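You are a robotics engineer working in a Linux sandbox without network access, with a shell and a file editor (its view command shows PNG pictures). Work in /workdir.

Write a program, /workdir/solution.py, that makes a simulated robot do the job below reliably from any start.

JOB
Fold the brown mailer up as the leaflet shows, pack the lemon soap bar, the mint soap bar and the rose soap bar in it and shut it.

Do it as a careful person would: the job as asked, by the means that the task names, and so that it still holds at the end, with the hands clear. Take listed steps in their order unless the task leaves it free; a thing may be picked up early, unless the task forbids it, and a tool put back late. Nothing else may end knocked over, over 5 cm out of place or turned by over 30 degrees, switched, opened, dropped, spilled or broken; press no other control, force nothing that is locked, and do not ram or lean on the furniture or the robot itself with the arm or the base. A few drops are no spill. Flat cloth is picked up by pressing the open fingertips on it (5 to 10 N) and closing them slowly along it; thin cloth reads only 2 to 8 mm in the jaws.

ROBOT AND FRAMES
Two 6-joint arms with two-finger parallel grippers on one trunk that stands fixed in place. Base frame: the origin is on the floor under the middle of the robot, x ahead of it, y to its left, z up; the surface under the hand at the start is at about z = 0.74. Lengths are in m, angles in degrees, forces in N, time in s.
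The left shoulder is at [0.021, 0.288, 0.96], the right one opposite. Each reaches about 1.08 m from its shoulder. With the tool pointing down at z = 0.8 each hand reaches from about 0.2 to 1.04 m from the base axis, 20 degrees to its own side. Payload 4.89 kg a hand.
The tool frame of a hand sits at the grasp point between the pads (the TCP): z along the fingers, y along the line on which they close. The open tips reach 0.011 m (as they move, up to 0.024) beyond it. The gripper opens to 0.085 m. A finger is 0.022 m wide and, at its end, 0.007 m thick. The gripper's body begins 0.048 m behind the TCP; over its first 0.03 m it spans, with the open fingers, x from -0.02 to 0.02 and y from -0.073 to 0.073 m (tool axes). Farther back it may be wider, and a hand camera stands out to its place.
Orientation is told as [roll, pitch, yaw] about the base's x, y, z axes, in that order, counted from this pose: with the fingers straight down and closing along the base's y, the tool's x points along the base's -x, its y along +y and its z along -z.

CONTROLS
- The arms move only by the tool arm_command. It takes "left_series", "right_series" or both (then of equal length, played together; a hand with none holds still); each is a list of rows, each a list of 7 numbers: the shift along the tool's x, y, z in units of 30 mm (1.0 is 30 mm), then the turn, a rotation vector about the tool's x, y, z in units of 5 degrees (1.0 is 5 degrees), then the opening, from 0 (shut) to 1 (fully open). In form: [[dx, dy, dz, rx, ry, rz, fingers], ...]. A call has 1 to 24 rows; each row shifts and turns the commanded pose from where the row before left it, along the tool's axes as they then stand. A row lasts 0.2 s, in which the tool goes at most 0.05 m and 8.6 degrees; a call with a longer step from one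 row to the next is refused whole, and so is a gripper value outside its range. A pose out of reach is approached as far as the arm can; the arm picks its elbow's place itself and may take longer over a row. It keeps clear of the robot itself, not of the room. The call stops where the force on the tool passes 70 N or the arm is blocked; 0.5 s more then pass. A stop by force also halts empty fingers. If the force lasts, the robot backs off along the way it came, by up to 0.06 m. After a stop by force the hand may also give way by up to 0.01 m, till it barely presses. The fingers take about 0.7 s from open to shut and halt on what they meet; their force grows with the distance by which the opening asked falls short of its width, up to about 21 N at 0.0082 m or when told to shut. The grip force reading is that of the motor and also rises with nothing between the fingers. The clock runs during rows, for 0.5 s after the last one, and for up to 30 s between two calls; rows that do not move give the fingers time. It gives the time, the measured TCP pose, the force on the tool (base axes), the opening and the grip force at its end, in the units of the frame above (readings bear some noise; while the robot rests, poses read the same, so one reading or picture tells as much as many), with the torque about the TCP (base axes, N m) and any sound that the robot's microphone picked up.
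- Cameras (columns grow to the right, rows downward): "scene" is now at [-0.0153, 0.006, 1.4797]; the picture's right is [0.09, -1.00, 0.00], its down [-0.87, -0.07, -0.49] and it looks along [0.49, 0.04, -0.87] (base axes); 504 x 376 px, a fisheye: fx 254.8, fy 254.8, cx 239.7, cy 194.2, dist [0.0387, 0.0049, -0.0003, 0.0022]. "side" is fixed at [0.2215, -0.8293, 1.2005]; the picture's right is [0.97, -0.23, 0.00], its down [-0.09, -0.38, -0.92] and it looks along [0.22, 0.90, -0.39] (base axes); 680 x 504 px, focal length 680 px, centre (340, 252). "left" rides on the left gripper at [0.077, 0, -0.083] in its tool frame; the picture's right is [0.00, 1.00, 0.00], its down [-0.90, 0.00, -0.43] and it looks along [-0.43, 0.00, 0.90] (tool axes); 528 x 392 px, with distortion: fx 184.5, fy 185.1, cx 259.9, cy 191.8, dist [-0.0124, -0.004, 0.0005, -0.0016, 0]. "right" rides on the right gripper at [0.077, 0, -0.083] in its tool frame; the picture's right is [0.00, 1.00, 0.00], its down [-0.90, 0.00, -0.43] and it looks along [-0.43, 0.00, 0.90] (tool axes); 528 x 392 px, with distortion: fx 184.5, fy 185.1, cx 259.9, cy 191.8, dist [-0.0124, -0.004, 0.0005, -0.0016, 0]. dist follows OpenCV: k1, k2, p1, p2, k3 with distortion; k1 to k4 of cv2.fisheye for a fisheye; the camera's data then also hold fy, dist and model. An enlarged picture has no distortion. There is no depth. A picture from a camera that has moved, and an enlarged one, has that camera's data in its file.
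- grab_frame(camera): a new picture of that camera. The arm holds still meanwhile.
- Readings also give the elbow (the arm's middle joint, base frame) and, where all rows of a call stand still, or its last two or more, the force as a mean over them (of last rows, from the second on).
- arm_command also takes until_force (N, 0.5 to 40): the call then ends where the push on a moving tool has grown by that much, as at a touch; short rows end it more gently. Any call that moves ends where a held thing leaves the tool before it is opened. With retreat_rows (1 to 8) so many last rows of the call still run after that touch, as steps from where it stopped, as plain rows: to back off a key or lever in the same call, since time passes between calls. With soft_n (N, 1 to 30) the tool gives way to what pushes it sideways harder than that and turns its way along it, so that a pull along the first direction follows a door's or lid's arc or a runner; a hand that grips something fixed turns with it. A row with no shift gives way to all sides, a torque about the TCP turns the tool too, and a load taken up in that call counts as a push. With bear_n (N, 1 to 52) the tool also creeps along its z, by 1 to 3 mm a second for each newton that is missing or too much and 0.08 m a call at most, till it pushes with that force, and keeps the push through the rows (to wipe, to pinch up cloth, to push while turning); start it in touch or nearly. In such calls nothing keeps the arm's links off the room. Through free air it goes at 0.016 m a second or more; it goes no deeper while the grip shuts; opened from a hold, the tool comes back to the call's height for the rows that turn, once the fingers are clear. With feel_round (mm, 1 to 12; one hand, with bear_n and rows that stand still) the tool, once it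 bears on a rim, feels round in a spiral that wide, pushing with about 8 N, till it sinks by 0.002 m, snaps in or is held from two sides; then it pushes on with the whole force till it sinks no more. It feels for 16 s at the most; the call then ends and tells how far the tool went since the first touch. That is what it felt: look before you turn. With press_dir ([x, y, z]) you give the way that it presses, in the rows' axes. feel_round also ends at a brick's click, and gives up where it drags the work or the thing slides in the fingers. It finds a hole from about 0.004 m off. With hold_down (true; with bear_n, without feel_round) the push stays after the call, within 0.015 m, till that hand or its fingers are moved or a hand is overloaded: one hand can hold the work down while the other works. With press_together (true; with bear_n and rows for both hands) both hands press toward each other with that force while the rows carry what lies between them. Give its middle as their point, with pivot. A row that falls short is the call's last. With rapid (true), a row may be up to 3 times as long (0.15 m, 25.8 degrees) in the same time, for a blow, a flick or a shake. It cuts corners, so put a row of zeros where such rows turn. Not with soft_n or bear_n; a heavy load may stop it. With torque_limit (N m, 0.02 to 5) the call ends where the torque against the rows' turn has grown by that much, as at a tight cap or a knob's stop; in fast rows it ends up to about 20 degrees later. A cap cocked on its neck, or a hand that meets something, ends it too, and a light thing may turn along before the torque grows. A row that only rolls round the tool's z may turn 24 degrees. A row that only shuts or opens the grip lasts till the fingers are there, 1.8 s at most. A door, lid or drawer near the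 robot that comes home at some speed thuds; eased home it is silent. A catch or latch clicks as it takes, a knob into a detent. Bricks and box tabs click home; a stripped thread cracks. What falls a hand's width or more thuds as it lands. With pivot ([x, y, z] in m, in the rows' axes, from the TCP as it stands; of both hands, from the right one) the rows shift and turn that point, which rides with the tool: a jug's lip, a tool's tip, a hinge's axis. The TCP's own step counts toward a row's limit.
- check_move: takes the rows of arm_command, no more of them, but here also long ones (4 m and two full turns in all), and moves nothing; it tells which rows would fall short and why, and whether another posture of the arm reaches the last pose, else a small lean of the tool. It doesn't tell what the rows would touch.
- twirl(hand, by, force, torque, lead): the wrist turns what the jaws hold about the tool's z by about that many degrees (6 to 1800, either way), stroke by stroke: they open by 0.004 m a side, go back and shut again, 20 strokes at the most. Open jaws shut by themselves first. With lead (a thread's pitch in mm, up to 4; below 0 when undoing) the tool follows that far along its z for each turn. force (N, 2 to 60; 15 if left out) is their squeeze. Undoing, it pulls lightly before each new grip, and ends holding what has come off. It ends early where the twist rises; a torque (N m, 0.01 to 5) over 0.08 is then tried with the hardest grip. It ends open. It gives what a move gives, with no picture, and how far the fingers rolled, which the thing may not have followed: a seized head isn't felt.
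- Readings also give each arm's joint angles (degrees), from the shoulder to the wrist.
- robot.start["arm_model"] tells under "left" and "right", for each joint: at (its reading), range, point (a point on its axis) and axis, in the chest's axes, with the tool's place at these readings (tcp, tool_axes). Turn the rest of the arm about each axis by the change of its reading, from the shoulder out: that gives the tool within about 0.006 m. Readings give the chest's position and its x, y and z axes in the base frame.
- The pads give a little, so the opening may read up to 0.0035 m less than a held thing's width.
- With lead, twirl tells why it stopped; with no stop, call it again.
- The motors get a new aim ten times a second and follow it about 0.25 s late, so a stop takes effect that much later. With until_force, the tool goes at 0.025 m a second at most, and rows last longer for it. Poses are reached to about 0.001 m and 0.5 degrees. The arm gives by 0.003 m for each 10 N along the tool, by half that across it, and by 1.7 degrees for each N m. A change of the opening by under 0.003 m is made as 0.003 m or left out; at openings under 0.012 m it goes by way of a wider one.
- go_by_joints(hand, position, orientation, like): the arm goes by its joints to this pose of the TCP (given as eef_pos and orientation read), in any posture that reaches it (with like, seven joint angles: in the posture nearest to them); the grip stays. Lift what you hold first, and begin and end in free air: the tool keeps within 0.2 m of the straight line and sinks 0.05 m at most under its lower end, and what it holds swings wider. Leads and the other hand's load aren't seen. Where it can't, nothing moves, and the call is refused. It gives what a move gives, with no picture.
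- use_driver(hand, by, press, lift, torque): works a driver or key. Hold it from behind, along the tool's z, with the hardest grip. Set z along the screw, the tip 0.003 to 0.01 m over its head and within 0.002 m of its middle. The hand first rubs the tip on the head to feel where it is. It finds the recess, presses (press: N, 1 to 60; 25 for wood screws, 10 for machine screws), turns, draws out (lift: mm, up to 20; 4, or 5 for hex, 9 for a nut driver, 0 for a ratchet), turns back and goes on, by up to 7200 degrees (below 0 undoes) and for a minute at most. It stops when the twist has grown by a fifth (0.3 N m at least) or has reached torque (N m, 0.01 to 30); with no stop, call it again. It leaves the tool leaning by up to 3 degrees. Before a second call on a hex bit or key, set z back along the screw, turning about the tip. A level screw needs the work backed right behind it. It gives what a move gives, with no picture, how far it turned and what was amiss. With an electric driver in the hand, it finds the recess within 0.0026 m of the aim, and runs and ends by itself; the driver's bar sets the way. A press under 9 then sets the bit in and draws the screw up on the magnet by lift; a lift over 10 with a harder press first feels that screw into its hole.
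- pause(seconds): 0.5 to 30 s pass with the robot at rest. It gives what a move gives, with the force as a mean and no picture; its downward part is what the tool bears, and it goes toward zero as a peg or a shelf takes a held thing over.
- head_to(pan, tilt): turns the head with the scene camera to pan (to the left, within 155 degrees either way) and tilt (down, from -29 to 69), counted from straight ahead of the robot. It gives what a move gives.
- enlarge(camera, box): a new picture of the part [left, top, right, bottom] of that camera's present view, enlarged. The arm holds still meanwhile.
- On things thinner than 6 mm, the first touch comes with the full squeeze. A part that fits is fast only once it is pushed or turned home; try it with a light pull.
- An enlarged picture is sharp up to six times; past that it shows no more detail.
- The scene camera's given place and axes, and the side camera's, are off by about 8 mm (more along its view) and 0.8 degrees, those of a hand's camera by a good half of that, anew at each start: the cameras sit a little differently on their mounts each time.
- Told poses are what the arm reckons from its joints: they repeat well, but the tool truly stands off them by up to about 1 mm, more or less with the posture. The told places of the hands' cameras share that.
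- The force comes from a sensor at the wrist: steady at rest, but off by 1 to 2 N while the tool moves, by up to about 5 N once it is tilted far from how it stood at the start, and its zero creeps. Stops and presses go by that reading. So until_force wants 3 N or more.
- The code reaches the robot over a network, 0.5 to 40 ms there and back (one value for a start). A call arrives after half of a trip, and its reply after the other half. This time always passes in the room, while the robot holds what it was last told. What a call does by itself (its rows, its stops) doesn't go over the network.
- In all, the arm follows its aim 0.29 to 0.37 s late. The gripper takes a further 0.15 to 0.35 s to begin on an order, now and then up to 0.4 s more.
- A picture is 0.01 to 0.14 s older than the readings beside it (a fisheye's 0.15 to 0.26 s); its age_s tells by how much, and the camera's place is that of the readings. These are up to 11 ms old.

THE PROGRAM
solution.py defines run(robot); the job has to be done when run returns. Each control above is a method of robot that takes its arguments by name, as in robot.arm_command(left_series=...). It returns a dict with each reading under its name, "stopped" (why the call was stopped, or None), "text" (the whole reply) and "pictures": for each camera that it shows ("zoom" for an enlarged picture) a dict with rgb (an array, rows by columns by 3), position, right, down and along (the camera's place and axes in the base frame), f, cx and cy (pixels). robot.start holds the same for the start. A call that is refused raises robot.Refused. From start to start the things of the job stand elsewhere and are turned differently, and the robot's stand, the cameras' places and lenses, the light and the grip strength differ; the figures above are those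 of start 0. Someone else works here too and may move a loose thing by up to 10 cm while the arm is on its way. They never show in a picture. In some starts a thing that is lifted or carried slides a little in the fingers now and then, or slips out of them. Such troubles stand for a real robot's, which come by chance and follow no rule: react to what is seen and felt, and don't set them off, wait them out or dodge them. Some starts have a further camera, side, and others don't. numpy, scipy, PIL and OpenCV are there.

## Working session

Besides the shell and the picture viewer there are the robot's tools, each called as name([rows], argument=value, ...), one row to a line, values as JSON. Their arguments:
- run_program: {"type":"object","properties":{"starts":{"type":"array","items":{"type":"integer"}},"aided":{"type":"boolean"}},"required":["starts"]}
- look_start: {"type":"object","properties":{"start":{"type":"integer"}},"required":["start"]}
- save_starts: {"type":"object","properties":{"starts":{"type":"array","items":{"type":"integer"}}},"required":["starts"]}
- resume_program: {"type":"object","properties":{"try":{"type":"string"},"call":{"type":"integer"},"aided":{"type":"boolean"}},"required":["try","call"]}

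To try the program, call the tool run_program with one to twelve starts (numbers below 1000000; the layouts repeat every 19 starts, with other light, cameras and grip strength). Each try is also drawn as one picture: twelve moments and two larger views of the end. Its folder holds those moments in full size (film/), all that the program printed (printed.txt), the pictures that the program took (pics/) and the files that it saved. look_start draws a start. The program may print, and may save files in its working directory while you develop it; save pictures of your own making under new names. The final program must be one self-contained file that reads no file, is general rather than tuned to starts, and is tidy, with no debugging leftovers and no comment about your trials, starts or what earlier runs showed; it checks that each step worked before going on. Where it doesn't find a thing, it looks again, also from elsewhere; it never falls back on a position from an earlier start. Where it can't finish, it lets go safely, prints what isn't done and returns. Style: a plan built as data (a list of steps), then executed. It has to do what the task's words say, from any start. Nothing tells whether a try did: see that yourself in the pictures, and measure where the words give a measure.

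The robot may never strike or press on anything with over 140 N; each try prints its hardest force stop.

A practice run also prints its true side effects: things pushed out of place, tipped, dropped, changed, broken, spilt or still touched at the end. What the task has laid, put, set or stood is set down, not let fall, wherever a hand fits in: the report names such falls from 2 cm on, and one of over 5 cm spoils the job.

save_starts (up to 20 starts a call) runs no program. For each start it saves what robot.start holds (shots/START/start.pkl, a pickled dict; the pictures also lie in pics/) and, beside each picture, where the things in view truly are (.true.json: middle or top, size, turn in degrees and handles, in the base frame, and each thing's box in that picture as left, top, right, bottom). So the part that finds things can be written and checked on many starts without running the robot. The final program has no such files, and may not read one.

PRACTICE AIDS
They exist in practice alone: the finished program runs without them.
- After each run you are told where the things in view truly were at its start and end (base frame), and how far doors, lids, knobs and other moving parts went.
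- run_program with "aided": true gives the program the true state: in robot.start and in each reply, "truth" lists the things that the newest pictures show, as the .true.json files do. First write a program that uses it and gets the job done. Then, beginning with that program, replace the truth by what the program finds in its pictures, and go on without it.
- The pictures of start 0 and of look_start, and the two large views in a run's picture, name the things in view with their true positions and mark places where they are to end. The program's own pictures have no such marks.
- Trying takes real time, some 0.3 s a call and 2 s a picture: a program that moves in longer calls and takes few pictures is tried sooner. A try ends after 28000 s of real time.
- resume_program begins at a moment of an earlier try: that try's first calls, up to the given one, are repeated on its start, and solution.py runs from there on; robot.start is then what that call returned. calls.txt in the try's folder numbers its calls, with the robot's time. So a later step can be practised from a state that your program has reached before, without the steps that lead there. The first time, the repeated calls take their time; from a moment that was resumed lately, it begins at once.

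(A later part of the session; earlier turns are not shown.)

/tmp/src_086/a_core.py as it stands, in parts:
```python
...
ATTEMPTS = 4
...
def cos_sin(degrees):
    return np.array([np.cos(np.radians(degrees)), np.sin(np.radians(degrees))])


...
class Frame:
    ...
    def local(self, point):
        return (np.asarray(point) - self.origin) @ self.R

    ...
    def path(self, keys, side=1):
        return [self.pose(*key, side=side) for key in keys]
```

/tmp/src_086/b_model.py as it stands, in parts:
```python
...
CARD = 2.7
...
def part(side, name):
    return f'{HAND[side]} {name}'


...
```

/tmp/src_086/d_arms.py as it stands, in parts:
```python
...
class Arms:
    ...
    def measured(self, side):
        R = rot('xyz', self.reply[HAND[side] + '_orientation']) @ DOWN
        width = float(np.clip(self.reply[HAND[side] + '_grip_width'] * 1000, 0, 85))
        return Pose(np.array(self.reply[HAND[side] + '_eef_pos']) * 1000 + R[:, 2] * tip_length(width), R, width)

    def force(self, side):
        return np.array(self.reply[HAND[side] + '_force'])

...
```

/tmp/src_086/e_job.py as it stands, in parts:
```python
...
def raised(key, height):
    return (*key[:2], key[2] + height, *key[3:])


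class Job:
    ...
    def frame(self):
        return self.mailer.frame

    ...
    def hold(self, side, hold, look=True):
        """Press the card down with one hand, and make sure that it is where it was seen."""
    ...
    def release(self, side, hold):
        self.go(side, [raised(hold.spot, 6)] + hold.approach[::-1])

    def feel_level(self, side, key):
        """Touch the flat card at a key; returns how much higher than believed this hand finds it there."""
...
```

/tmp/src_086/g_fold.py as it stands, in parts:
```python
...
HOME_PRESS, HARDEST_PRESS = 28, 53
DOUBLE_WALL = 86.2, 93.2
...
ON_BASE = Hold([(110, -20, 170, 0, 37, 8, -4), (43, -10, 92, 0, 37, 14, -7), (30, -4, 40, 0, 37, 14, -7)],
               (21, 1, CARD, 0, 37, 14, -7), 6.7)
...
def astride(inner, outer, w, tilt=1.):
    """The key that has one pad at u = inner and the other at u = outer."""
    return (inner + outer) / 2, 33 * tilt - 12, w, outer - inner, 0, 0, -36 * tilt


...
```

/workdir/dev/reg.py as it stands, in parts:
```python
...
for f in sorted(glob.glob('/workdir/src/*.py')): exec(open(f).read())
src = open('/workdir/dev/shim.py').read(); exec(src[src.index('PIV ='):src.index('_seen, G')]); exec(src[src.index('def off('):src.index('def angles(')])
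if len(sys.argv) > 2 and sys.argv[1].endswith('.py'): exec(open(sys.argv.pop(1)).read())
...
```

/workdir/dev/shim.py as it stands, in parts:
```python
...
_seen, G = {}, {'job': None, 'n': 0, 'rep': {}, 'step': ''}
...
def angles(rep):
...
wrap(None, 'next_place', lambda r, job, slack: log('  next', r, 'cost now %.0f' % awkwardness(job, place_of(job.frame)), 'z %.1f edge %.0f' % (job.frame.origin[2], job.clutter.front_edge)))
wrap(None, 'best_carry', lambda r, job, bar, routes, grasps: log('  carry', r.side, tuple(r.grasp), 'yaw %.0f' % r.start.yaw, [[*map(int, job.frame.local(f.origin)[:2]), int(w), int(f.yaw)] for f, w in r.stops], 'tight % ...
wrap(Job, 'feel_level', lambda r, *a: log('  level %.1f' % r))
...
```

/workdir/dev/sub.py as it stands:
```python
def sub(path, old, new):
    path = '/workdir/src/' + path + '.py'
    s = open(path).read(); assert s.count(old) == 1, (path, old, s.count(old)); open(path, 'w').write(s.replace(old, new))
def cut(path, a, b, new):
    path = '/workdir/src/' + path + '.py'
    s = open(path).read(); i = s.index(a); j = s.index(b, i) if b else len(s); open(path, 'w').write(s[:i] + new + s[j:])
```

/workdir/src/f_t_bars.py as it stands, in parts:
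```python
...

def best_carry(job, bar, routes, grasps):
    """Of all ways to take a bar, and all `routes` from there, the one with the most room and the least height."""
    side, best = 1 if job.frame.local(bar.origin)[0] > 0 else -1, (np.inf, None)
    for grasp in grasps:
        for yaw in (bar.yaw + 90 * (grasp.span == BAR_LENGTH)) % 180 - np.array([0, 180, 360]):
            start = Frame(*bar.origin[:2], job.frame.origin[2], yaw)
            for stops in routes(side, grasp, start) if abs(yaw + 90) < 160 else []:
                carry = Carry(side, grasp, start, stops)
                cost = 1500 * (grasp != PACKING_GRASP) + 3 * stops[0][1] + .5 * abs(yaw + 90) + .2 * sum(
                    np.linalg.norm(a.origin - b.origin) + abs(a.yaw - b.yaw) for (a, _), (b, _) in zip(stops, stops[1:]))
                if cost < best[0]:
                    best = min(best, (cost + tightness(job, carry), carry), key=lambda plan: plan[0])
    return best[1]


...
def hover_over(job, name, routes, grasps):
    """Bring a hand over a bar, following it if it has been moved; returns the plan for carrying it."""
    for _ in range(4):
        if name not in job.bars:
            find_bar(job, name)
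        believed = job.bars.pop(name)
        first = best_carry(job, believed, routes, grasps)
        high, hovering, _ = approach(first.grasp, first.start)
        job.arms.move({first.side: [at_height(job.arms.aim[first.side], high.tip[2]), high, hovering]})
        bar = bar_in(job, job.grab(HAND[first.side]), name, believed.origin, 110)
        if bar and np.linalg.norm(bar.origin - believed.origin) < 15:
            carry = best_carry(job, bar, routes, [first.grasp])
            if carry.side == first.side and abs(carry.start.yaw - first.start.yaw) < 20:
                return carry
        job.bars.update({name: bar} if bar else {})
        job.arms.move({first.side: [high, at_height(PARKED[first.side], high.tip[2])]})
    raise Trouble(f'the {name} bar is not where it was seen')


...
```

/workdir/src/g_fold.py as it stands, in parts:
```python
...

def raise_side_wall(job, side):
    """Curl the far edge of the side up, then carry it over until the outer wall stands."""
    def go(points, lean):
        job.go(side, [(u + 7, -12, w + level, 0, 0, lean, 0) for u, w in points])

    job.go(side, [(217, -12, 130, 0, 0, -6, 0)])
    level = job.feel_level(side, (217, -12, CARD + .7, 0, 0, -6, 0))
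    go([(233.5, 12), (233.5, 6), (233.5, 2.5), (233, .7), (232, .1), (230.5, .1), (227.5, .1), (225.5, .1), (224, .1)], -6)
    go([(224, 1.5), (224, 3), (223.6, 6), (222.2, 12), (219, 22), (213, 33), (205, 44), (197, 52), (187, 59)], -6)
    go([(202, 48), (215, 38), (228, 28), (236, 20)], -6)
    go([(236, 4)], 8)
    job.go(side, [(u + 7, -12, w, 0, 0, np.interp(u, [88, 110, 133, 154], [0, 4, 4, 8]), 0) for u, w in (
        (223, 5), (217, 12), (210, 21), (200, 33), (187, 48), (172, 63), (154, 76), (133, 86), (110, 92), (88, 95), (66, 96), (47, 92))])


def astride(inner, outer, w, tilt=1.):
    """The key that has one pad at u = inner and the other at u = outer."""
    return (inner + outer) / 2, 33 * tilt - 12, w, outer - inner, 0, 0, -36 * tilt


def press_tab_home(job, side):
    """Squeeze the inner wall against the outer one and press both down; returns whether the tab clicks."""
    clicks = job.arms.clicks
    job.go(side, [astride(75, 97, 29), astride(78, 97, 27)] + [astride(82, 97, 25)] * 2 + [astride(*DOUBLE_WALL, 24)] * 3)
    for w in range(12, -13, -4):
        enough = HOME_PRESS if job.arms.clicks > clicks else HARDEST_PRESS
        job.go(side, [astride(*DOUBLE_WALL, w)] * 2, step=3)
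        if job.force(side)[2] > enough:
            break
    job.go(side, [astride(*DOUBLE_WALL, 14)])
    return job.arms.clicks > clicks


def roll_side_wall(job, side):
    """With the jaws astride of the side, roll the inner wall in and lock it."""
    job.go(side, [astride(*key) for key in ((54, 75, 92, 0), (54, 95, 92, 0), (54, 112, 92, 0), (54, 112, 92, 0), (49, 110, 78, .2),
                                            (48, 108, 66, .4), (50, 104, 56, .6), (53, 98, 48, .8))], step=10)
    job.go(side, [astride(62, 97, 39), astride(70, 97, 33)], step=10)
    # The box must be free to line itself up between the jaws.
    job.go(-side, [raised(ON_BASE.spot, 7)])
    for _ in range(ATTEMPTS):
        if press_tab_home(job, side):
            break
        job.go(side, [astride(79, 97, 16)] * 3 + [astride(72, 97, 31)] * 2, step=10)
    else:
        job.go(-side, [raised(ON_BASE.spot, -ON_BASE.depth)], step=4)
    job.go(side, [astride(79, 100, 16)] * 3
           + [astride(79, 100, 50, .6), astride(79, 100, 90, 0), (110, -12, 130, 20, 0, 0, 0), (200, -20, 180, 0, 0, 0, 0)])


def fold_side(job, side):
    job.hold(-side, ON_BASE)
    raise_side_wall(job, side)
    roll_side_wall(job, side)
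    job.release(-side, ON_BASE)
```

```bash
cd /workdir; grep -hE "^ [0-9]+ [rl] -?5[345]\.[0-9],-1[0-9]\.[0-9],9[0-9]" runs/0[5-9]*/log.txt | grep -oE "[RL]OW=[0-9]+" | sort | uniq -c; grep -hE "^ [0-9]+ [rl] -?7[4-9]\.[0-9],1[0-9]\.[0-9],[456][0-9]" runs/0[5-9]*/log.txt | grep -oE " w[0-9.]+" | sort | uniq -c; sed -n '/^def gauge/,/^def /p' src/c_vision.py; sed -n '/^def fit/,/^def /p' src/c_vision.py; cat dev/sub.py
```

```text
      2 LOW=90
      1 ROW=35
     60 ROW=90
      1  w40.3
      1  w43.6
      1  w44.6
      4  w44.7
      7  w44.8
      2  w44.9
     13  w45.1
     30  w45.2
      7  w45.3
      8  w45.4
     14  w45.5
     30  w45.6
      3  w45.7
      1  w45.9
      5  w46.0
      1  w46.1
      1  w62.5
def gauge(pictures, mailer, name):
    """How far one crease is seen to be bent, up to the angle that it is believed to have, which wins a tie."""
    believed = mailer.angles[name]
    angles = np.arange(believed, -6, -6)
    support = np.array([sum(picture.support(mailer.folded({name: angle})) for picture in pictures) for angle in angles])
    return angles[np.argmax(support - 2 * abs(angles - believed))]


def search_mailer(picture, mailer, distance, turn, cell=4.):
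def fit(pictures, mailer, loose=(), cameras=(), reaches=(24, 16, 10, 6, 4, 4)):
    """Fit the mailer's place, its `loose` creases and the mounts of `cameras` to the pictures.

    Returns the mailer and the share of its outline in view that the pictures bear out.
    """
    first = np.concatenate([[*mailer.frame.origin[:2], mailer.frame.yaw], [mailer.angles[name] for name in loose],
                            *[np.zeros(6) for _ in cameras]])
    spread = np.concatenate([[50, 50, 20], [8] * len(loose), *[MOUNT_SPREAD[camera.name] for camera in cameras]])

    def model(values):
        for camera, error in zip(cameras, values[3 + len(loose):].reshape(-1, 6)):
            camera.error = error
        return Mailer(Frame(*values[:2], mailer.frame.origin[2], values[2]), {**mailer.angles, **dict(zip(loose, values[3:]))})

    def misses(values):
        guess = model(values)
        return np.concatenate([picture.misses(guess, found) for picture, found in zip(pictures, edges)])

    values = first.copy()
    for reach in reaches:
        edges = [picture.edges(model(values), reach) for picture in pictures]
        miss = misses(values)
        slopes = np.array([misses(values + .01 * row) - miss for row in np.eye(len(values))]).T / .01
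        step = np.zeros(len(values))
        for scale in (reach, reach / 2, reach / 4, reach / 6):
            weights = slopes.T / (1 + ((miss + slopes @ step) / scale) ** 2) ** 2
            step = np.linalg.solve(weights @ slopes + np.diag(1. / spread ** 2), (first - values) / spread ** 2 - weights @ miss)
        values = values + step
    return model(values), (abs(misses(values)) < 2).sum() / max(60, sum(found.in_view for found in edges))


def gauge(pictures, mailer, name):
def sub(path, old, new):
    path = '/workdir/src/' + path + '.py'
    s = open(path).read(); assert s.count(old) == 1, (path, old, s.count(old)); open(path, 'w').write(s.replace(old, new))
def cut(path, a, b, new):
    path = '/workdir/src/' + path + '.py'
    s = open(path).read(); i = s.index(a); j = s.index(b, i) if b else len(s); open(path, 'w').write(s[:i] + new + s[j:])
```

```bash
cd /workdir; cat > /tmp/e1.py <<'EOF'
import sys; sys.path.insert(0, '/workdir/dev')
from sub import *
cut('g_fold', 'def raise_side_wall', None, '''def astride(inner, outer, w, tilt=1.):
    """The key that has one pad at u = inner and the other at u = outer."""
    return (inner + outer) / 2, 33 * tilt - 12, w, outer - inner, 0, 0, -36 * tilt


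def raise_side_wall(job, side):
    """Curl the far edge of the side up, carry it over until the outer wall stands, and get the jaws astride of it."""
    def go(points, lean):
        job.go(side, [(u + 7, -12, w + level, 0, 0, lean, 0) for u, w in points])

    job.go(side, [(217, -12, 130, 0, 0, -6, 0)])
    level = job.feel_level(side, (217, -12, CARD + .7, 0, 0, -6, 0))
    go([(233.5, 12), (233.5, 6), (233.5, 2.5), (233, .7), (232, .1), (230.5, .1), (227.5, .1), (225.5, .1), (224, .1)], -6)
    go([(224, 1.5), (224, 3), (223.6, 6), (222.2, 12), (219, 22), (213, 33), (205, 44), (197, 52), (187, 59)], -6)
    go([(202, 48), (215, 38), (228, 28), (236, 20)], -6)
    go([(236, 4)], 8)
    job.go(side, [(u + 7, -12, w, 0, 0, np.interp(u, [88, 110, 133, 154], [0, 4, 4, 8]), 0) for u, w in (
        (223, 5), (217, 12), (210, 21), (200, 33), (187, 48), (172, 63), (154, 76), (133, 86), (110, 92), (88, 95), (66, 96), (47, 92))])
    job.go(side, [astride(54, outer, 92, 0) for outer in (66, 78, 90, 102, 102, 102)] + [astride(53, 102, 78, .2)], step=10)


def catch_side_wall(job, side, angle):
    """Get the jaws astride of a side that has sprung back to an angle, and stand it up again."""
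    def key(angle, along):
        c, s = cos_sin(angle)
        return 93 + along * c - 15 * s, -12, along * s + 15 * c, 48, 0, 90 - angle, 0

    job.go(side, [(220, -12, 180, 48, 0, 10, 0), key(angle - 10, 130)])
    job.go(side, [key(turned, 64) for turned in np.linspace(angle - 10, 90, 6)], step=10)


def press_tab_home(job, side):
    """Squeeze the inner wall against the outer one and press both down; returns whether the tab clicks."""
    clicks = job.arms.clicks
    job.go(side, [astride(75, 97, 29), astride(78, 97, 27)] + [astride(82, 97, 25)] * 2 + [astride(*DOUBLE_WALL, 24)] * 3)
    for w in range(12, -13, -4):
        enough = HOME_PRESS if job.arms.clicks > clicks else HARDEST_PRESS
        job.go(side, [astride(*DOUBLE_WALL, w)] * 2, step=3)
        if job.force(side)[2] > enough:
            break
    job.go(side, [astride(*DOUBLE_WALL, 14)])
    return job.arms.clicks > clicks


def roll_side_wall(job, side):
    """Roll the inner wall in and lock it. The jaws stay narrower than that wall, so that it cannot slip past the inner pad."""
    job.go(side, [astride(52, 101, 66, .4), astride(52, 100, 56, .6), astride(53, 98, 48, .8)], step=10)
    if job.arms.measured(side).width > 54 or job.force(side)[2] > 14:
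        job.go(side, [astride(48, 118, 66, .6)] * 3 + [astride(48, 118, 130, 0)], step=10)
        return
    job.go(side, [astride(62, 97, 39), astride(70, 97, 33)], step=10)
    # The box must be free to line itself up between the jaws.
    job.go(-side, [raised(ON_BASE.spot, 7)])
    for _ in range(ATTEMPTS):
        if press_tab_home(job, side):
            break
        job.go(side, [astride(79, 97, 16)] * 3 + [astride(72, 97, 31)] * 2, step=10)
    else:
        job.go(-side, [raised(ON_BASE.spot, -ON_BASE.depth)], step=4)
    job.go(side, [astride(79, 100, 16)] * 3 + [astride(79, 100, 50, .6), astride(79, 100, 90, 0)])


def fold_side(job, side):
    angle = job.mailer.angles[part(side, 'outer wall')]
    job.hold(-side, ON_BASE)
    if angle < 20:
        raise_side_wall(job, side)
    else:
        catch_side_wall(job, side, angle)
    roll_side_wall(job, side)
    job.go(side, [(110, -12, 135, 20, 0, 0, 0), (200, -20, 180, 0, 0, 0, 0)])
    job.release(-side, ON_BASE)
''')
sub('f_t_bars', '''def best_carry(job, bar, routes, grasps):
    """Of all ways to take a bar, and all `routes` from there, the one with the most room and the least height."""
    side, best = 1 if job.frame.local(bar.origin)[0] > 0 else -1, (np.inf, None)
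''', '''def same_grasp(a, b):
    return a.side == b.side and abs(a.start.yaw - b.start.yaw) < 20


def best_carry(job, bar, routes, grasps, begun=None):
    """Of all ways to take a bar, and all `routes` from there, the one with the most room and the least height.

    The grasp of a `begun` carry is only given up for a clearly better one.
    """
    side = begun.side if begun else 1 if job.frame.local(bar.origin)[0] > 0 else -1
    best = np.inf, None
''')
sub('f_t_bars', '''                if cost < best[0]:
''', '''                cost += 400 * bool(begun and not same_grasp(carry, begun))
                if cost < best[0]:
''')
sub('f_t_bars', '''            carry = best_carry(job, bar, routes, [first.grasp])
            if carry.side == first.side and abs(carry.start.yaw - first.start.yaw) < 20:
''', '''            carry = best_carry(job, bar, routes, [first.grasp], first)
            if same_grasp(carry, first):
''')
EOF
python3 /tmp/e1.py; sed -i 's/lambda r, job, bar, routes, grasps: log/lambda r, job, bar, routes, grasps, begun=None: log/' dev/shim.py
cat > /tmp/x_mis.py <<'EOF'

_roll = roll_side_wall
def roll_side_wall(job, side):
    if not G.get('once'):
        G['once'] = 1
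        job.go(side, [astride(50, 115, 66, .4), astride(54, 124, 58, .6), astride(50, 120, 54, .6), astride(40, 118, 54, .6)], step=10)
        job.go(side, [astride(40, 118, 54, .6)] * 2, step=10)
    _roll(job, side)
EOF
dev/build resume=runs/088_start229/s11.pkl last=12 extra=/tmp/x_mis.py
```

```text
resume at call 194
```

resume_program(try="088_start229", call=194, aided=true)

```text
start 229: the program ran to its end; ended at 489 s after 33 calls; force stops 0; side effects: none; picture: runs/094_start229/film.png
truly, at the start (base frame, m): brown mailer middle [0.311, -0.013, 0.741], turned -103.0 degrees; lemon soap bar middle [0.591, 0.251, 0.748], turned 127.0 degrees; brown mailer inside top [0.315, -0.014, 0.743], turned -103.0 degrees; mint soap bar middle [0.36, -0.231, 0.748], turned 160.0 degrees; rose soap bar middle [0.688, -0.286, 0.748], turned -93.0 degrees; filter housing middle [0.565, -0.453, 0.789], turned -90.0 degrees; blue button middle [0.52, 0.28, 0.747], turned -90.0 degrees; filter housing middle [0.475, -0.453, 0.789], turned -90.0 degrees; red button middle [0.52, 0.338, 0.747], turned -90.0 degrees; red ringed valve middle [0.45, 0.28, 0.774], turned -90.0 degrees; silt cartridge middle [0.56, -0.535, 0.783], turned -90.0 degrees; blue ringed valve middle [0.45, 0.338, 0.774], turned -90.0 degrees; mineral cartridge middle [0.48, -0.535, 0.783], turned -90.0 degrees; soap parcel leaflet middle [0.773, 0.0, 0.873], turned -88.0 degrees; filter housing middle [0.385, -0.453, 0.789], turned -90.0 degrees; brown mailer left lid wing middle [0.495, 0.053, 0.741], turned to 0.0 degrees (shut 90.0, open 0.0)
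truly, at the end (base frame, m): brown mailer middle [0.375, 0.052, 0.741], turned -106.0 degrees; lemon soap bar middle [0.591, 0.251, 0.748], turned 127.0 degrees; brown mailer inside top [0.379, 0.051, 0.743], turned -106.0 degrees; mint soap bar middle [0.366, -0.231, 0.748], turned 152.0 degrees; rose soap bar middle [0.688, -0.286, 0.748], turned -93.0 degrees; blue ringed valve middle [0.45, 0.338, 0.774], turned -90.0 degrees; red ringed valve middle [0.452, 0.281, 0.774], turned -96.0 degrees; brown mailer left lid wing middle [0.454, 0.139, 0.854], turned to 0.5 degrees (shut 90.0, open 0.0); filter housing middle [0.385, -0.453, 0.789], turned -90.0 degrees; filter housing middle [0.475, -0.453, 0.789], turned -90.0 degrees; spout ring middle [0.367, 0.305, 0.746], turned -90.0 degrees; valve collar middle [0.355, 0.385, 0.754], turned -90.0 degrees; red button middle [0.52, 0.338, 0.747], turned -90.0 degrees; brown mailer left wall top middle [0.4, 0.139, 0.804], turned to 92.8 degrees (shut 90.0, open 0.0); blue button middle [0.52, 0.28, 0.747], turned -90.0 degrees; filter housing middle [0.565, -0.453, 0.789], turned -90.0 degrees
truly, parts that move: brown mailer left lid wing turns from 90 (shut) to 0 (open) degrees: 0 at the start, 0 to 0.6 on the way, 0.5 at the end; brown mailer left inner wall turns from 90 (shut) to 0 (open) degrees: 0.3 at the start, 0 to 140.3 on the way, 86.5 at the end; brown mailer left wall top turns from 90 (shut) to 0 (open) degrees: 0.2 at the start, -0 to 94.3 on the way, 92.8 at the end; brown mailer right wall top turns from 90 (shut) to 0 (open) degrees: 92.1 at the start, 92 to 92.1 on the way, 92 at the end; brown mailer right inner wall turns from 90 (shut) to 0 (open) degrees: 87.2 at the start, 87.2 to 87.3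 on the way, 87.3 at the end; brown mailer front wall turns from 90 (shut) to 0 (open) degrees: 90.8 at the start, 90.8 to 90.8 on the way, 90.8 at the end; brown mailer right outer wall turns from 90 (shut) to 0 (open) degrees: 89.6 at the start, 89.6 to 89.6 on the way, 89.6 at the end; brown mailer right front ear turns from 90 (shut) to 0 (open) degrees: 89.5 at the start, 89.5 to 89.5 on the way, 89.5 at the end
```

```bash
cd /workdir; cut -c1-200 runs/094_start229/log.txt | sed -n 14,50p; sed -i 's/astride(40, 118, 54, .6)/astride(22, 100, 62, .4)/g' /tmp/x_mis.py;  dev/build resume=runs/088_start229/s11.pkl last=12 extra=/tmp/x_mis.py
```

```text
 208 l -243.8,-11.4,19.5 F -1,-1,-0 | LIW=24 LWT=1
 209 l -243.9,-11.9,4.2 F -1,-1,1 | MOVED blue ringed valve [451. 343. 775.]
 210 l -54.6,-13.1,92.3 F -2,-1,1 | LIW=52 LOW=90 LWT=12
 211 l -78.3,-5.6,78.8 F -1,-2,2 w48.5 | LIW=71
 212 l -79.7,7.6,54.5 F -2,-1,1 w78.0 | LIW=102 LWT=10
 213 l -79.7,7.6,54.5 F -1,-1,1 w78.0 | 
 214 l -76.2,13.7,48.9 F -1,-2,-0 w45.2 | LIW=117 LOW=87
 215 l -83.2,20.6,34.1 F 3,-3,-1 w28.0 | LBE=90 LIW=140 LOW=90
 216 r 21.1,0.4,8.9 F -1,-0,-0 | M-3.7,0.7/0.0
 217 l -90.7,20.9,25.2 F -2,-1,2 w10.7 | LIW=123 LWT=54 M-1.8,-0.8/-1.0
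 218 l -90.7,21.0,17.6 F -0,-2,14 w9.2 | LIW=120 LWT=60 M-0.7,0.7/0.1
 219 l -90.7,21.1,15.8 F -1,-2,20 w9.5 | LIW=108 LWT=72
   (220 heard: click)
 220 l -90.9,20.7,14.1 F -0,-2,28 w9.5 | LIW=94 LWT=87
 221 l -90.6,20.3,12.9 F -2,-0,38 w9.5 | LIW=86 LWT=94
 222 l -90.6,19.9,13.6 F 0,-2,0 w9.5 | M-0.5,-0.3/-0.6
 223 l -90.0,-12.9,90.3 F -1,-1,-1 w20.8 | M-1.4,-0.5/-0.6
  fit 227 share 0.89 at [ 375.3   52.2 -105.7] err [ 0.3 -0.2 -0.3] l2 tf-1 rlw-0 llw0 0.1s
  gauge left outer wall 90 M0.3,-0.2/-0.3
ALL BW=89 FW=91 LBE=90 LFE=91 LIW=86 LOW=90 LWT=94 RBE=89 RFE=90 RIW=87 ROW=90 RWT=92
END 488.8
resume at call 194
```

resume_program(try="088_start229", call=194, aided=true)

```text
start 229: the program ran to its end; ended at 528 s after 53 calls; force stops 0; side effects: mixer cold valve tipped; mixer cold valve was pushed out of place; picture: runs/095_start229/film.png
truly, at the start (base frame, m): brown mailer middle [0.311, -0.013, 0.741], turned -103.0 degrees; lemon soap bar middle [0.591, 0.251, 0.748], turned 127.0 degrees; brown mailer inside top [0.315, -0.014, 0.743], turned -103.0 degrees; mint soap bar middle [0.36, -0.231, 0.748], turned 160.0 degrees; rose soap bar middle [0.688, -0.286, 0.748], turned -93.0 degrees; filter housing middle [0.565, -0.453, 0.789], turned -90.0 degrees; blue button middle [0.52, 0.28, 0.747], turned -90.0 degrees; filter housing middle [0.475, -0.453, 0.789], turned -90.0 degrees; red button middle [0.52, 0.338, 0.747], turned -90.0 degrees; red ringed valve middle [0.45, 0.28, 0.774], turned -90.0 degrees; silt cartridge middle [0.56, -0.535, 0.783], turned -90.0 degrees; blue ringed valve middle [0.45, 0.338, 0.774], turned -90.0 degrees; mineral cartridge middle [0.48, -0.535, 0.783], turned -90.0 degrees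; soap parcel leaflet middle [0.773, 0.0, 0.873], turned -88.0 degrees; filter housing middle [0.385, -0.453, 0.789], turned -90.0 degrees; brown mailer left lid wing middle [0.495, 0.053, 0.741], turned to 0.0 degrees (shut 90.0, open 0.0)
truly, at the end (base frame, m): brown mailer middle [0.375, 0.05, 0.741], turned -106.0 degrees; lemon soap bar middle [0.591, 0.251, 0.748], turned 127.0 degrees; brown mailer inside top [0.379, 0.049, 0.743], turned -106.0 degrees; mint soap bar middle [0.366, -0.231, 0.748], turned 152.0 degrees; rose soap bar middle [0.688, -0.286, 0.748], turned -93.0 degrees; red ringed valve middle [0.452, 0.281, 0.774], turned -93.0 degrees; brown mailer left lid wing middle [0.455, 0.137, 0.854], turned to 0.5 degrees (shut 90.0, open 0.0); filter housing middle [0.385, -0.453, 0.789], turned -90.0 degrees; blue ringed valve middle [0.427, 0.379, 0.755], turned 69.0 degrees; filter housing middle [0.475, -0.453, 0.789], turned -90.0 degrees; spout ring middle [0.367, 0.305, 0.746], turned -90.0 degrees; valve collar middle [0.355, 0.385, 0.754], turned -90.0 degrees; red button middle [0.52, 0.338, 0.747], turned -90.0 degrees; brown mailer left wall top middle [0.4, 0.137, 0.804], turned to 91.2 degrees (shut 90.0, open 0.0); blue button middle [0.52, 0.28, 0.747], turned -90.0 degrees; filter housing middle [0.565, -0.453, 0.789], turned -90.0 degrees
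truly, parts that move: brown mailer left lid wing turns from 90 (shut) to 0 (open) degrees: 0 at the start, 0 to 0.6 on the way, 0.5 at the end; brown mailer left inner wall turns from 90 (shut) to 0 (open) degrees: 0.3 at the start, 0 to 140.4 on the way, 88.2 at the end; brown mailer left wall top turns from 90 (shut) to 0 (open) degrees: 0.2 at the start, -0 to 92.6 on the way, 91.2 at the end; brown mailer right wall top turns from 90 (shut) to 0 (open) degrees: 92.1 at the start, 92 to 92.1 on the way, 92 at the end; brown mailer right inner wall turns from 90 (shut) to 0 (open) degrees: 87.2 at the start, 87.2 to 87.4 on the way, 87.4 at the end; brown mailer front wall turns from 90 (shut) to 0 (open) degrees: 90.8 at the start, 90.7 to 90.8 on the way, 90.7 at the end; brown mailer right outer wall turns from 90 (shut) to 0 (open) degrees: 89.6 at the start, 89.6 to 89.6 on the way, 89.6 at the end; brown mailer right front ear turns from 90 (shut) to 0 (open) degrees: 89.5 at the start, 89.5 to 89.5 on the way, 89.5 at the end
Trouble while trying to fold the left side wall up and roll it in: the left outer wall stands at 42 degrees instead of 90
```

```bash
cd /workdir; cut -c1-200 runs/095_start229/log.txt | sed -n 14,60p
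```

```text
 208 l -243.2,-12.0,19.8 F -1,-1,-0 | LIW=25 LWT=1
 209 l -243.1,-12.5,3.9 F -0,-1,1 | MOVED blue ringed valve [451. 342. 775.]
 210 l -53.6,-11.6,91.5 F -2,-2,1 | LIW=53 LOW=90 LWT=12
 211 l -77.2,-4.9,78.5 F -1,-2,2 w48.5 | LIW=72
 212 l -61.1,1.6,61.4 F -2,-2,-0 w78.0 | LIW=52 LOW=86 LWT=1
 213 l -61.3,1.8,61.4 F -2,-2,-0 w78.0 | 
 214 l -77.0,12.7,55.5 F -3,-5,14 w59.2 | LIW=67 LOW=83
 215 l -83.1,-11.3,129.7 F -0,-1,-1 w70.0 | LIW=51
  fit 219 share 0.73 at [ 375.6   50.7 -105.1] err [-0.4  0.3  0.1] l1 tf-1 rlw-1 llw-0 0.1s
  gauge left outer wall 42 
!! Trouble while trying to fold the left side wall up and roll it in: the left outer wall stands at 42 degrees instead of 90
  fit 225 share 0.82 at [ 375.7   50.3 -105.3] err [-0.8  0.1  0.3] l1 tf-0 rlw-2 llw1 liw0 0.1s
  bar 227 lemon 0.30 at [-250.1  155.7   51.3] err [ 1.  -0.7 -1. ]
  bar 227 mint 0.38 at [272.6  64.7  78.3] err [0.  1.3 1. ]
  bar 227 rose 0.26 at [239.5 389.5  15.3] err [0.  2.3 3. ]
 228 r 30.0,-4.2,38.8 F -0,-0,-0 | 
 229 r 21.4,0.8,10.7 F -1,-1,0 | LOW=48
 230 r 21.4,0.9,5.0 F 4,-3,25 | 
  fit 231 share 0.72 at [ 375.3   49.8 -105.4] err [-1.1  0.4  0.4] l1 tf-1 rlw0 llw1 liw0 0.1s
 232 l -195.3,-12.0,82.3 F -1,-2,0 w48.5 | 
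 233 l -78.7,-11.5,64.9 F -1,-2,0 w48.5 | LIW=92 LOW=90 LWT=8 M-1.3,0.3/0.6
 234 l -76.0,14.9,48.2 F -1,-2,0 w45.2 | LIW=117 LOW=88
   (235 stopped in row 3 (left hand): the held thing left the tool; the commanded p)
 236 l -83.0,21.2,33.7 F 1,-3,2 w27.5 | LBE=90 LIW=140 LOW=90 LWT=11 M-2.2,0.7/0.2
 237 r 20.6,1.3,8.5 F -0,-0,-0 | M-3.6,0.3/0.2
 238 l -90.0,21.7,25.1 F -2,-3,3 w11.2 | LIW=124 LWT=53 M-1.5,-0.5/-0.8
 239 l -89.8,20.1,14.9 F -1,-4,12 w9.5 | LIW=108 LWT=73 M0.1,-1.1/-0.6
   (240 heard: click)
 240 l -89.7,20.3,13.4 F -0,-3,19 w9.5 | LIW=96 LWT=84
 241 l -90.0,19.8,12.4 F 0,-2,30 w9.5 | LIW=89 LWT=92
 242 l -89.9,20.8,14.0 F -0,-3,8 w9.5 | M0.1,0.3/-1.0
 243 l -89.7,-12.1,89.4 F -1,-2,-1 w21.3 | 
 246 r 345.0,140.7,208.1 F -1,-0,0 l -272.5,-29.0,209.4 F -1,-1,-1 | M-0.1,-0.4/-0.6
  fit 247 share 0.89 at [ 375.2   50.6 -106.2] err [0.7 0.  0.2] l2 tf-1 rlw-0 llw0 0.1s
  gauge left outer wall 90 M0.7,0.0/0.2
ALL BW=89 FW=91 LBE=90 LFE=91 LIW=89 LOW=90 LWT=92 RBE=89 RFE=90 RIW=87 ROW=90 RWT=92
END 528.5
```

View /workdir/runs/095_start229/film.png

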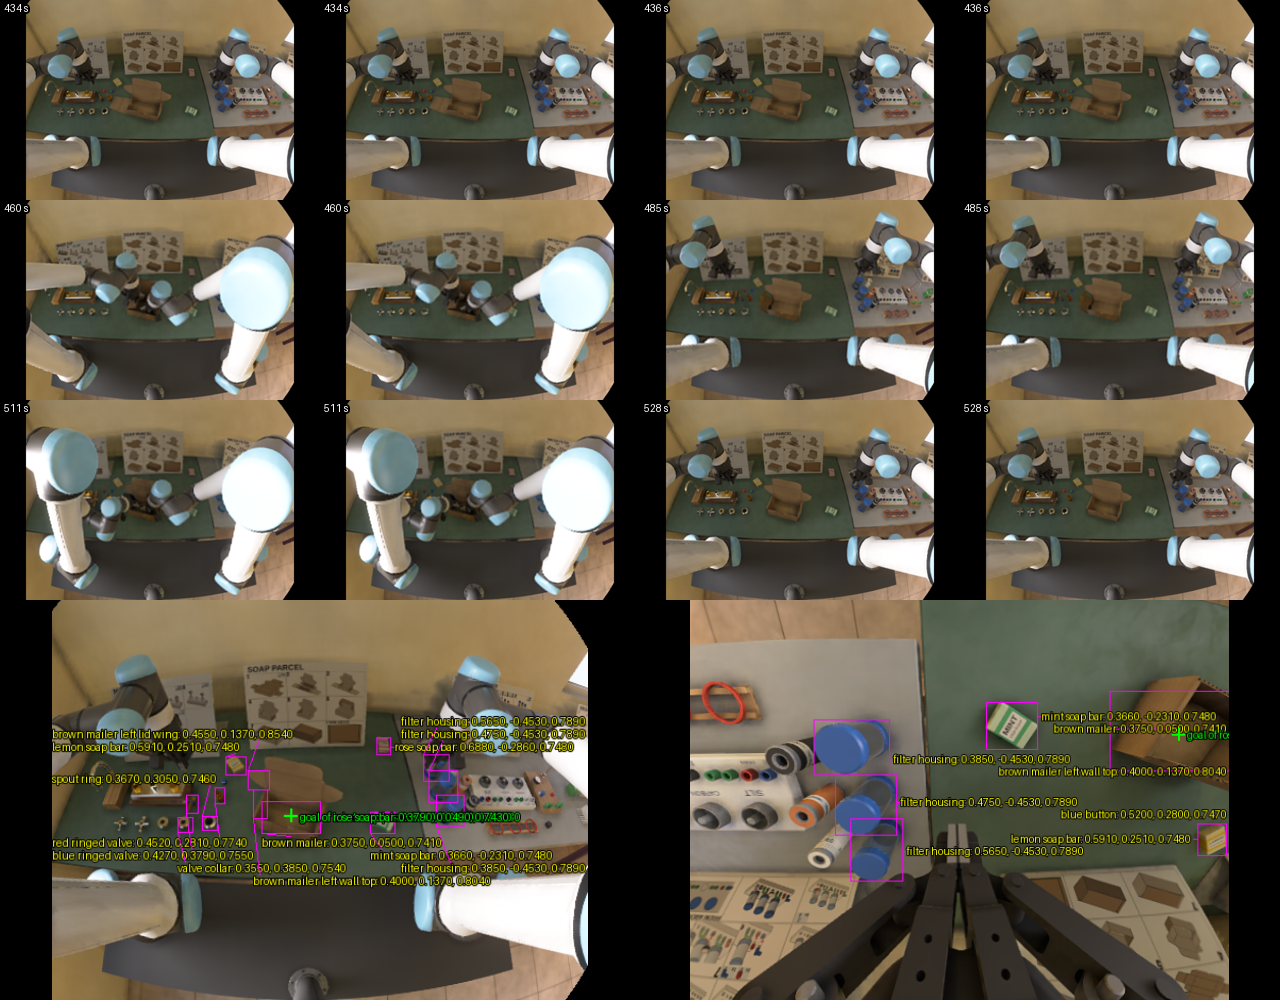

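```bash
cd /workdir; cat src/f_u_room.py src/f_a_survey.py; sed -n 1,24p runs/088_start229/log.txt | cut -c1-200
```

```text
# ---------------------------------------------------------------- making room to work
# A place of the blank is (x, y, yaw).

def both_sides(spots):
    return np.vstack([spots, np.array(spots) * [-1, 1]])


# In the mailer's frame: where the right wrist comes nearest to its arm's base; the room that the hands need beside
# the blank, low down (fingers) and higher up (knuckles and camera); and where a fingertip can press to drag it.
WRIST_SPOTS = np.array([(335, 48), (353, 100), (280, -12), (202, -55), (170, -89), (90, -135), (-20, -179)])
FINGER_SPOTS = both_sides([(245, -12), (255, -12), (165, 80), (175, 40), (10, 290), (135, -110)])
BODY_SPOTS = both_sides([(280, -12), (305, -12), (280, 38), (10, 312)])
FRONT_SPOTS = both_sides([(35, -125)])
DRAG_SPOTS = both_sides([(195, 0), (125, 0), (114, -80), (45, -83), (108, 166), (40, 242)])
BLANK_SPOTS = np.vstack([spots for _, rim, _ in RIMS.values() for spots in (rim[::3, :2], rim[:, :2].mean(0))])

# Dragging fingertips creep over the card: they start this share of the way behind their spots and end as far ahead.
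CREEP = .14
DRAG_PRESS, ARM_STIFFNESS = 6.5, 3.3
ON_FLAT_SIDE = Hold([(190, -20, 170, 0, 0, 4, 0), (134, -8, 80, 0, 0, 4, 0), (128, -8, 30, 0, 0, 4, 0)], (125, -8, CARD, 0, 0, 4, 0), 1.7)
ON_WALL = Hold([(180, -40, 170, 0, 45, 8, 0), (112, -22, 110, 0, 90, 15, 0), (102, -22, 88, 0, 90, 15, 0)],
               (97, -22, 65.5, 0, 90, 15, 0), 13)


def place_of(frame):
    return np.array([*frame.origin[:2], (frame.yaw + 270) % 360 - 270])


def spots_at(places, spots):
    """Where spots (u, v) of the mailer come to lie for each of many places."""
    c, s = cos_sin(places[..., 2, None])
    u, v = np.transpose(spots)
    return places[..., None, :2] + np.stack([c * u - s * v, s * u + c * v], -1)


def slide(start, ends, shares):
    """Places on the way from a start to each of the ends; the blank's middle goes straight."""
    places = start + (ends[..., None, :] - start) * shares[:, None]
    first, last = (spots_at(place, [BLANK_MIDDLE])[..., 0, :] for place in (start, ends))
    middles = first + (last - first)[..., None, :] * shares[:, None]
    places[..., :2] += middles - spots_at(places, [BLANK_MIDDLE])[..., 0, :]
    return places


def bar_distance(bar, points):
    return (abs((points - bar.origin[:2]) @ bar.R[:2, :2]) - BAR_BLOCK[1, :2]).max(-1)


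def crowding(job, places, needs):
    """How much the clutter and the bars are in the way of (spots, margin). A bar counts less, as it can be moved."""
    needs = [(spots_at(places, spots), margin) for spots, margin in needs]
    cost = sum(3 * shortfall(job.clutter.footing(points), margin) for points, margin in needs)
    for bar in job.bars.values():
        cost = cost + np.minimum(700, sum(3 * shortfall(bar_distance(bar, points), margin) for points, margin in needs))
    return cost


def awkwardness(job, places):
    """How badly the blank would lie for the work at each place: crowded, at the bench's edge or near an arm's base."""
    cost = crowding(job, places, [(BLANK_SPOTS, 8), (FINGER_SPOTS, 15)])
    cost += .3 * shortfall(job.clutter.distance(spots_at(places, BODY_SPOTS)), 15)
    cost += 10 * shortfall(spots_at(places, FRONT_SPOTS)[..., 0], job.clutter.front_edge + 12)
    for side in HAND:
        reaches = np.linalg.norm(spots_at(places, WRIST_SPOTS * [side, 1]) - ARM_BASES[side], axis=-1)
        cost += shortfall(reaches, LEAST_REACH + 10) + 25 * shortfall(reaches, LEAST_REACH - 3)
    return cost


def next_place(job, slack):
    """Where to drag the blank next, or None if it lies well enough."""
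    now = place_of(job.frame)
    places = grid_of(np.arange(320., 601, 10), np.arange(-150., 151, 10), np.arange(-110., -69, 5))
    costs = awkwardness(job, places) + .02 * (((places - now) * [1, 1, 3 * (abs(now[2] + 90) < 45)]) ** 2).sum(1)
    if awkwardness(job, now) < costs.min() + slack:
        return None
    goal = places[np.argmin(costs)]
    stages = np.ceil(abs(goal[2] - now[2]) / 36)
    if stages <= 1:
        return goal
    ends = slide(now, goal, np.array([1 / stages])) + grid_of(np.arange(-80., 81, 8), np.arange(-80., 81, 8), [0])
    costs = crowding(job, slide(now, ends, np.linspace(.25, 1, 4)), [(BLANK_SPOTS, 8)]).mean(1)
    return ends[np.argmin(costs + .02 * ((ends - ends.mean(0)) ** 2).sum(1))]


def set_aside(job, name, needed):
    """Move a bar to the nearest spot that is clear of the needed points and leaves room to take it again."""
    spots = job.bars[name].origin[:2] + grid_of(np.arange(-240., 241, 12), np.arange(-240., 241, 12))
    gaps = [np.linalg.norm(spots[:, None] - needed, axis=-1).min(1), job.clutter.footing(spots), spots[:, 0] - job.clutter.front_edge]
    gaps += [bar_distance(bar, spots) for other, bar in job.bars.items() if other != name]
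    spot = spots[np.argmin(shortfall(np.transpose(gaps), 60) + .01 * ((spots - spots.mean(0)) ** 2).sum(1))]

    def routes(side, grasp, start):
        return [[(start, 36), (Frame(*spot, start.origin[2], start.yaw), 36)]]

    set_down(job, name, take_bar(job, name, routes))
    job.park()


def holds_on_blank(now, end):
    """Where to put a fingertip of each hand on the flat blank: far apart, and far from the arms' bases."""
    def merit(spots):
        way = spots_at(slide(now, end, np.linspace(0, 1, 5)), spots)
        reach = np.linalg.norm(way - list(ARM_BASES.values()), axis=-1).min()
        span = way[:, 1] - way[:, 0]
        return min(reach, 440) + 3 * min(np.linalg.norm(span[0]), 270) + 2 * min(span[:, 1].min(), 110)

    spots = max(([right, left] for right in DRAG_SPOTS for left in DRAG_SPOTS), key=merit)
    keys = {side: (side * u, v, CARD, 0, -side * (90 + (now[2] + end[2]) / 2), 4, 0) for side, (u, v) in zip(HAND, spots)}
    return {side: ON_FLAT_SIDE._replace(approach=[raised(key, 150), raised(key, 35)], spot=key) for side, key in keys.items()}


def drag(job, end, holds, longest):
    """Slide and turn the mailer toward a place with both hands pressing lightly on it, by `longest` at the most."""
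    def move(frames, keys, **options):
        return job.arms.move({side: [pose for frame in frames for pose in frame.path(keys(hold), side)]
                              for side, hold in holds.items()}, **options)

    now, spots = place_of(job.frame), [(side * hold.spot[0], hold.spot[1]) for side, hold in holds.items()]
    share = longest / max(longest, *np.linalg.norm(spots_at(end, spots) - spots_at(now, spots), axis=1))
    *frames, last = (Frame(x, y, job.frame.origin[2], yaw)
                     for x, y, yaw in slide(now, end, share * np.append(np.linspace(-CREEP, 1 + CREEP, 8), 1)))
    move(frames[:1], lambda hold: hold.approach)
    if move(frames[:1], lambda hold: [raised(hold.spot, 9)], guard=7):
        raise Trouble('something lies on the mailer')
    move(frames[:1], lambda hold: [raised(hold.spot, height) for height in (4, 0, -hold.depth, -hold.depth)])
    holds = {side: hold._replace(depth=hold.depth + max(0, DRAG_PRESS - job.force(side)[2]) / ARM_STIFFNESS) for side, hold in holds.items()}
    move(frames, lambda hold: [raised(hold.spot, -hold.depth)], step=5, guard=40)
    job.arms.move({side: [backed(job.arms.aim[side], 8)] + last.path(hold.approach[::-1], side) for side, hold in holds.items()})
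    job.mailer = job.mailer.moved(last)
    job.park()


def make_room(job):
    """Drag the blank, if need be, to where both hands can work all round it, and move bars out of the way."""
    for turn in range(1, 16):
        now, end = place_of(job.frame), next_place(job, min(250 * turn, 750))
        places = slide(now, now if end is None else end, np.linspace(0, 1, 8))
        swept, fingers = spots_at(places[1:], BLANK_SPOTS).reshape(-1, 2), spots_at(places[-1], FINGER_SPOTS)
        in_the_way = [name for name, bar in job.bars.items()
                      if bar_distance(bar, swept).min() < -3 or end is None and bar_distance(bar, fingers).min() < 11]
        if in_the_way:
            set_aside(job, in_the_way[0], np.vstack([swept, fingers]))
        elif end is None:
            job.workplace = now
            return
        else:
            drag(job, end, holds_on_blank(now, end), 105)
        job.look()
        see_bars(job)
    raise Trouble('the blank does not come to lie where there is room')


def bring_back(job):
    """Slide the partly folded mailer back to its place if it has strayed to where the hands lack room."""
    walls = [side for side in HAND if job.mailer.angles[part(side, 'outer wall')] > 80]
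    holds = {side: ON_WALL._replace(depth=5) if side in walls else ON_FLAT_SIDE for side in HAND}
    for _ in range(ATTEMPTS):
        if awkwardness(job, place_of(job.frame)) < awkwardness(job, job.workplace) + 1500:
            return
        drag(job, job.workplace, holds, 35 if walls else 90)
        job.look()


# ---------------------------------------------------------------- finding the things

CALIBRATION_VIEWS = [(90, -50, 150, 0, -60), (-60, -20, 150, 0, 0), (40, 40, 150, 0, 60)]
PLATFORM_EDGE = 172
BLANK_MIDDLE = np.array([0., 50.])


class Clutter:
    """How far each spot of the bench is from anything that stands on it, other than the blank and the bars."""

    CENTRE, HALF, CELL = np.array([450., 0.]), 600, 4

    def __init__(self, picture, blank, bars):
        view, grid = picture.top_view(np.append(self.CENTRE, blank.frame.origin[2]), self.HALF, self.CELL)
        view, pixels, x, y = cv2.GaussianBlur(view, (0, 0), 1), picture.project(grid), grid[..., 0], grid[..., 1]
        red, green, blue = np.moveaxis(view / picture.camera.bench, -1, 0)
        card = picture.camera.card / picture.camera.bench
        bench = (red < (card[0] / card[1]) ** .25 * green) & (blue < 1.25 * green)
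        top = bench & (pick(picture.classes[1], pixels) > .5) & (x > PLATFORM_EDGE + 15)
        self.front_edge = x[top.sum(1) > 70].min()
        ends = (top[abs(x[:, 0] - self.front_edge - 250) < 230].mean(0) < .15) & (y[0] < blank.frame.origin[1] - 150)
        self.right_edge = y[0, ends].max(initial=y.min() + 60)

        beyond = self.right_edge - y
        grey = np.median(view[(abs(beyond - 35) < 15) & (abs(x - self.front_edge - 250) < 180)], axis=0)
        next_bench = (abs(beyond) < 16) | (beyond > 0) & (abs(view / grey - 1).max(-1) < .25) & (abs(unit(view) - unit(grey)).max(-1) < .04)
        things = [*blank.slabs, *map(bar_corners, bars.values())]
        covered = cv2.dilate(silhouette(picture.shape, [picture.project(thing) for thing in things]), np.ones((7, 7)))
        free = bench | next_bench | (pick(np.float32(covered), pixels) > .5) | (x < self.front_edge + 20 + 55 * (beyond > 0))
        free = cv2.medianBlur(np.uint8(free & (x > PLATFORM_EDGE)), 3)
        inside, outside = (cv2.distanceTransform(mask, cv2.DIST_L2, 5) for mask in (free, 1 - free))
        self.room = (inside - outside) * self.CELL

    def distance(self, points):
        cells = np.clip(np.rint((points[..., :2] - self.CENTRE + self.HALF) / self.CELL), 0, len(self.room) - 1).astype(int)
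        return self.room[cells[..., 0], cells[..., 1]]

    def footing(self, points):
        """The same, for what has to stay on this side of the seam between the benches."""
        return np.minimum(self.distance(points), points[..., 1] - self.right_edge)


def see_bars(job):
    """Note where the scene camera shows the bars lying on the bench."""
    centres = [np.array([520, job.frame.origin[1] + y, job.frame.origin[2] + BAR_HEIGHT]) for y in (-210, 210)]
    pictures = [job.zoom(centre, 290) for centre in centres]
    for name in BAR_HUES:
        strength, bar = max((search_bar(picture, name, centre, 270, 2.) for picture, centre in zip(pictures, centres)),
                            key=lambda found: found[0])
        if strength > BAR_SEEN:
            job.bars[name] = bar


def survey(job):
    """Find the blank, feel the bench's height, calibrate the cameras on the blank, and map what else is there."""
    job.park()
    height = job.frame.origin[2] if job.mailer else 740.
    for pan in (0, 20, -20):
        job.robot.head_to(pan=pan, tilt=60)
        job.wide = job.grab('scene')
        job.mailer = search_mailer(job.wide, Mailer(Frame(*(420 * cos_sin(pan)), height, -90)), 300, 180)
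        if job.mailer:
            break
    else:
        raise Trouble('the blank is not in sight')

    above = Frame(*job.frame.point(*BLANK_MIDDLE), -90)
    job.arms.move({1: [above.pose(0, 0, 150), above.pose(0, 0, 35)]})
    if not job.arms.move({1: [above.pose(0, 0, -30)]}, step=2, guard=5):
        raise Trouble('no surface is felt under the hand')
    above.origin[2] = job.arms.measured(1).tip[2] - CARD
    job.mailer = job.mailer.moved(Frame(*job.frame.origin[:2], above.origin[2], job.frame.yaw))
    job.arms.move({1: [above.pose(0, 0, 150)]})

    pictures = []
    for side in HAND:
        for key in CALIBRATION_VIEWS:
            job.arms.move({side: [above.pose(*key, side=side)]})
            pictures.append(job.grab(HAND[side]))
        job.park()
    job.wide = job.grab('scene')
    pictures.append(job.zoom(above.origin, 260))
    for picture in pictures[1::3] + pictures[-1:]:
        picture.learn_colours(job.mailer)
    job.mailer, _ = fit(pictures[-1:], job.mailer)
    job.mailer, share = fit(pictures, job.mailer, cameras=list(job.cameras.values()), reaches=(24, 20, 16, 10, 6, 4, 4))
    if share < .75:
        raise Trouble('the pictures do not agree on where the blank lies')
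    see_bars(job)
    job.clutter = Clutter(job.wide, job.mailer, job.bars)
== 0 find the blank and the bars (call 0, 0 s)
 5 r 0.4,49.8,34.0 F -0,-0,0 | M-1.4,11.3/-0.8 lemo(-318,230,8/49) mint(202,104,8/82) rose(187,436,8/9)
   (6 stopped in row 18 (right hand): the force on the tool changed by as much as)
 6 r 0.4,49.7,2.8 F 0,-0,1 | 
  fit 30 share 0.84 at [ 297.4  -13.7 -102.6] err [-3.7 12.8 -0.4]  0.1s
  fit 30 share 0.86 at [ 311.   -12.7 -102.7] err [ 0.3 -0.3 -0.3]  0.4s
  bar 32 lemon 0.30 at [-319.5  215.8   48.7] err [ 1.   0.3 -1. ]
  bar 32 mint 0.39 at [199.9  95.4  81.7] err [ 0.   2.3 -1. ]
  bar 32 rose 0.25 at [180.1 427.3  12.7] err [0.  3.3 3. ]
 33 r 275.0,174.6,210.3 F -0,0,0 l -348.7,33.2,210.4 F -0,-1,0 | M0.3,-0.3/-0.3
== 1 make room round the blank (call 33, 44 s)
  next [ 370.   50. -105.] cost now 243400 z 740.1 edge 198
 34 r 116.5,160.4,38.2 F 1,-0,0 l -114.5,-7.1,37.9 F -1,-1,0 | 
 35 r 116.6,160.7,12.3 F -0,-0,0 l -114.6,-6.4,12.3 F 0,-1,0 | 
 36 r 116.6,160.7,2.9 F 0,-0,4 l -114.4,-6.3,2.9 F -1,-2,4 | 
 38 r 28.1,211.3,2.9 F -1,-1,8 l -208.0,55.4,2.8 F 5,-2,11 | M-74.4,50.4/-1.8 mint(201,102,8/75)
 40 r 343.2,143.7,210.1 F 0,-0,0 l -274.2,-21.6,208.9 F -0,-1,-0 | M-0.7,7.0/0.6
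  fit 41 share 0.97 at [ 376.2   48.7 -104.6] err [-0.3  0.7  0.2]  0.1s
  bar 43 lemon 0.30 at [-249.9  157.8   50.6] err [ 1.  -0.3 -1. ]
  bar 43 mint 0.39 at [272.1  58.3  77.6] err [-2.   1.7  1. ]
  bar 43 rose 0.26 at [242.5 385.5  14.6] err [0.  2.7 3. ]
  next None cost now 364 z 740.1 edge 198
 44 r 345.2,135.6,209.5 F -0,0,-0 l -274.1,-26.2,208.9 F -0,-1,-0 | M-0.3,0.7/0.2
== 2 fold the front wall up (call 44, 67 s)
```

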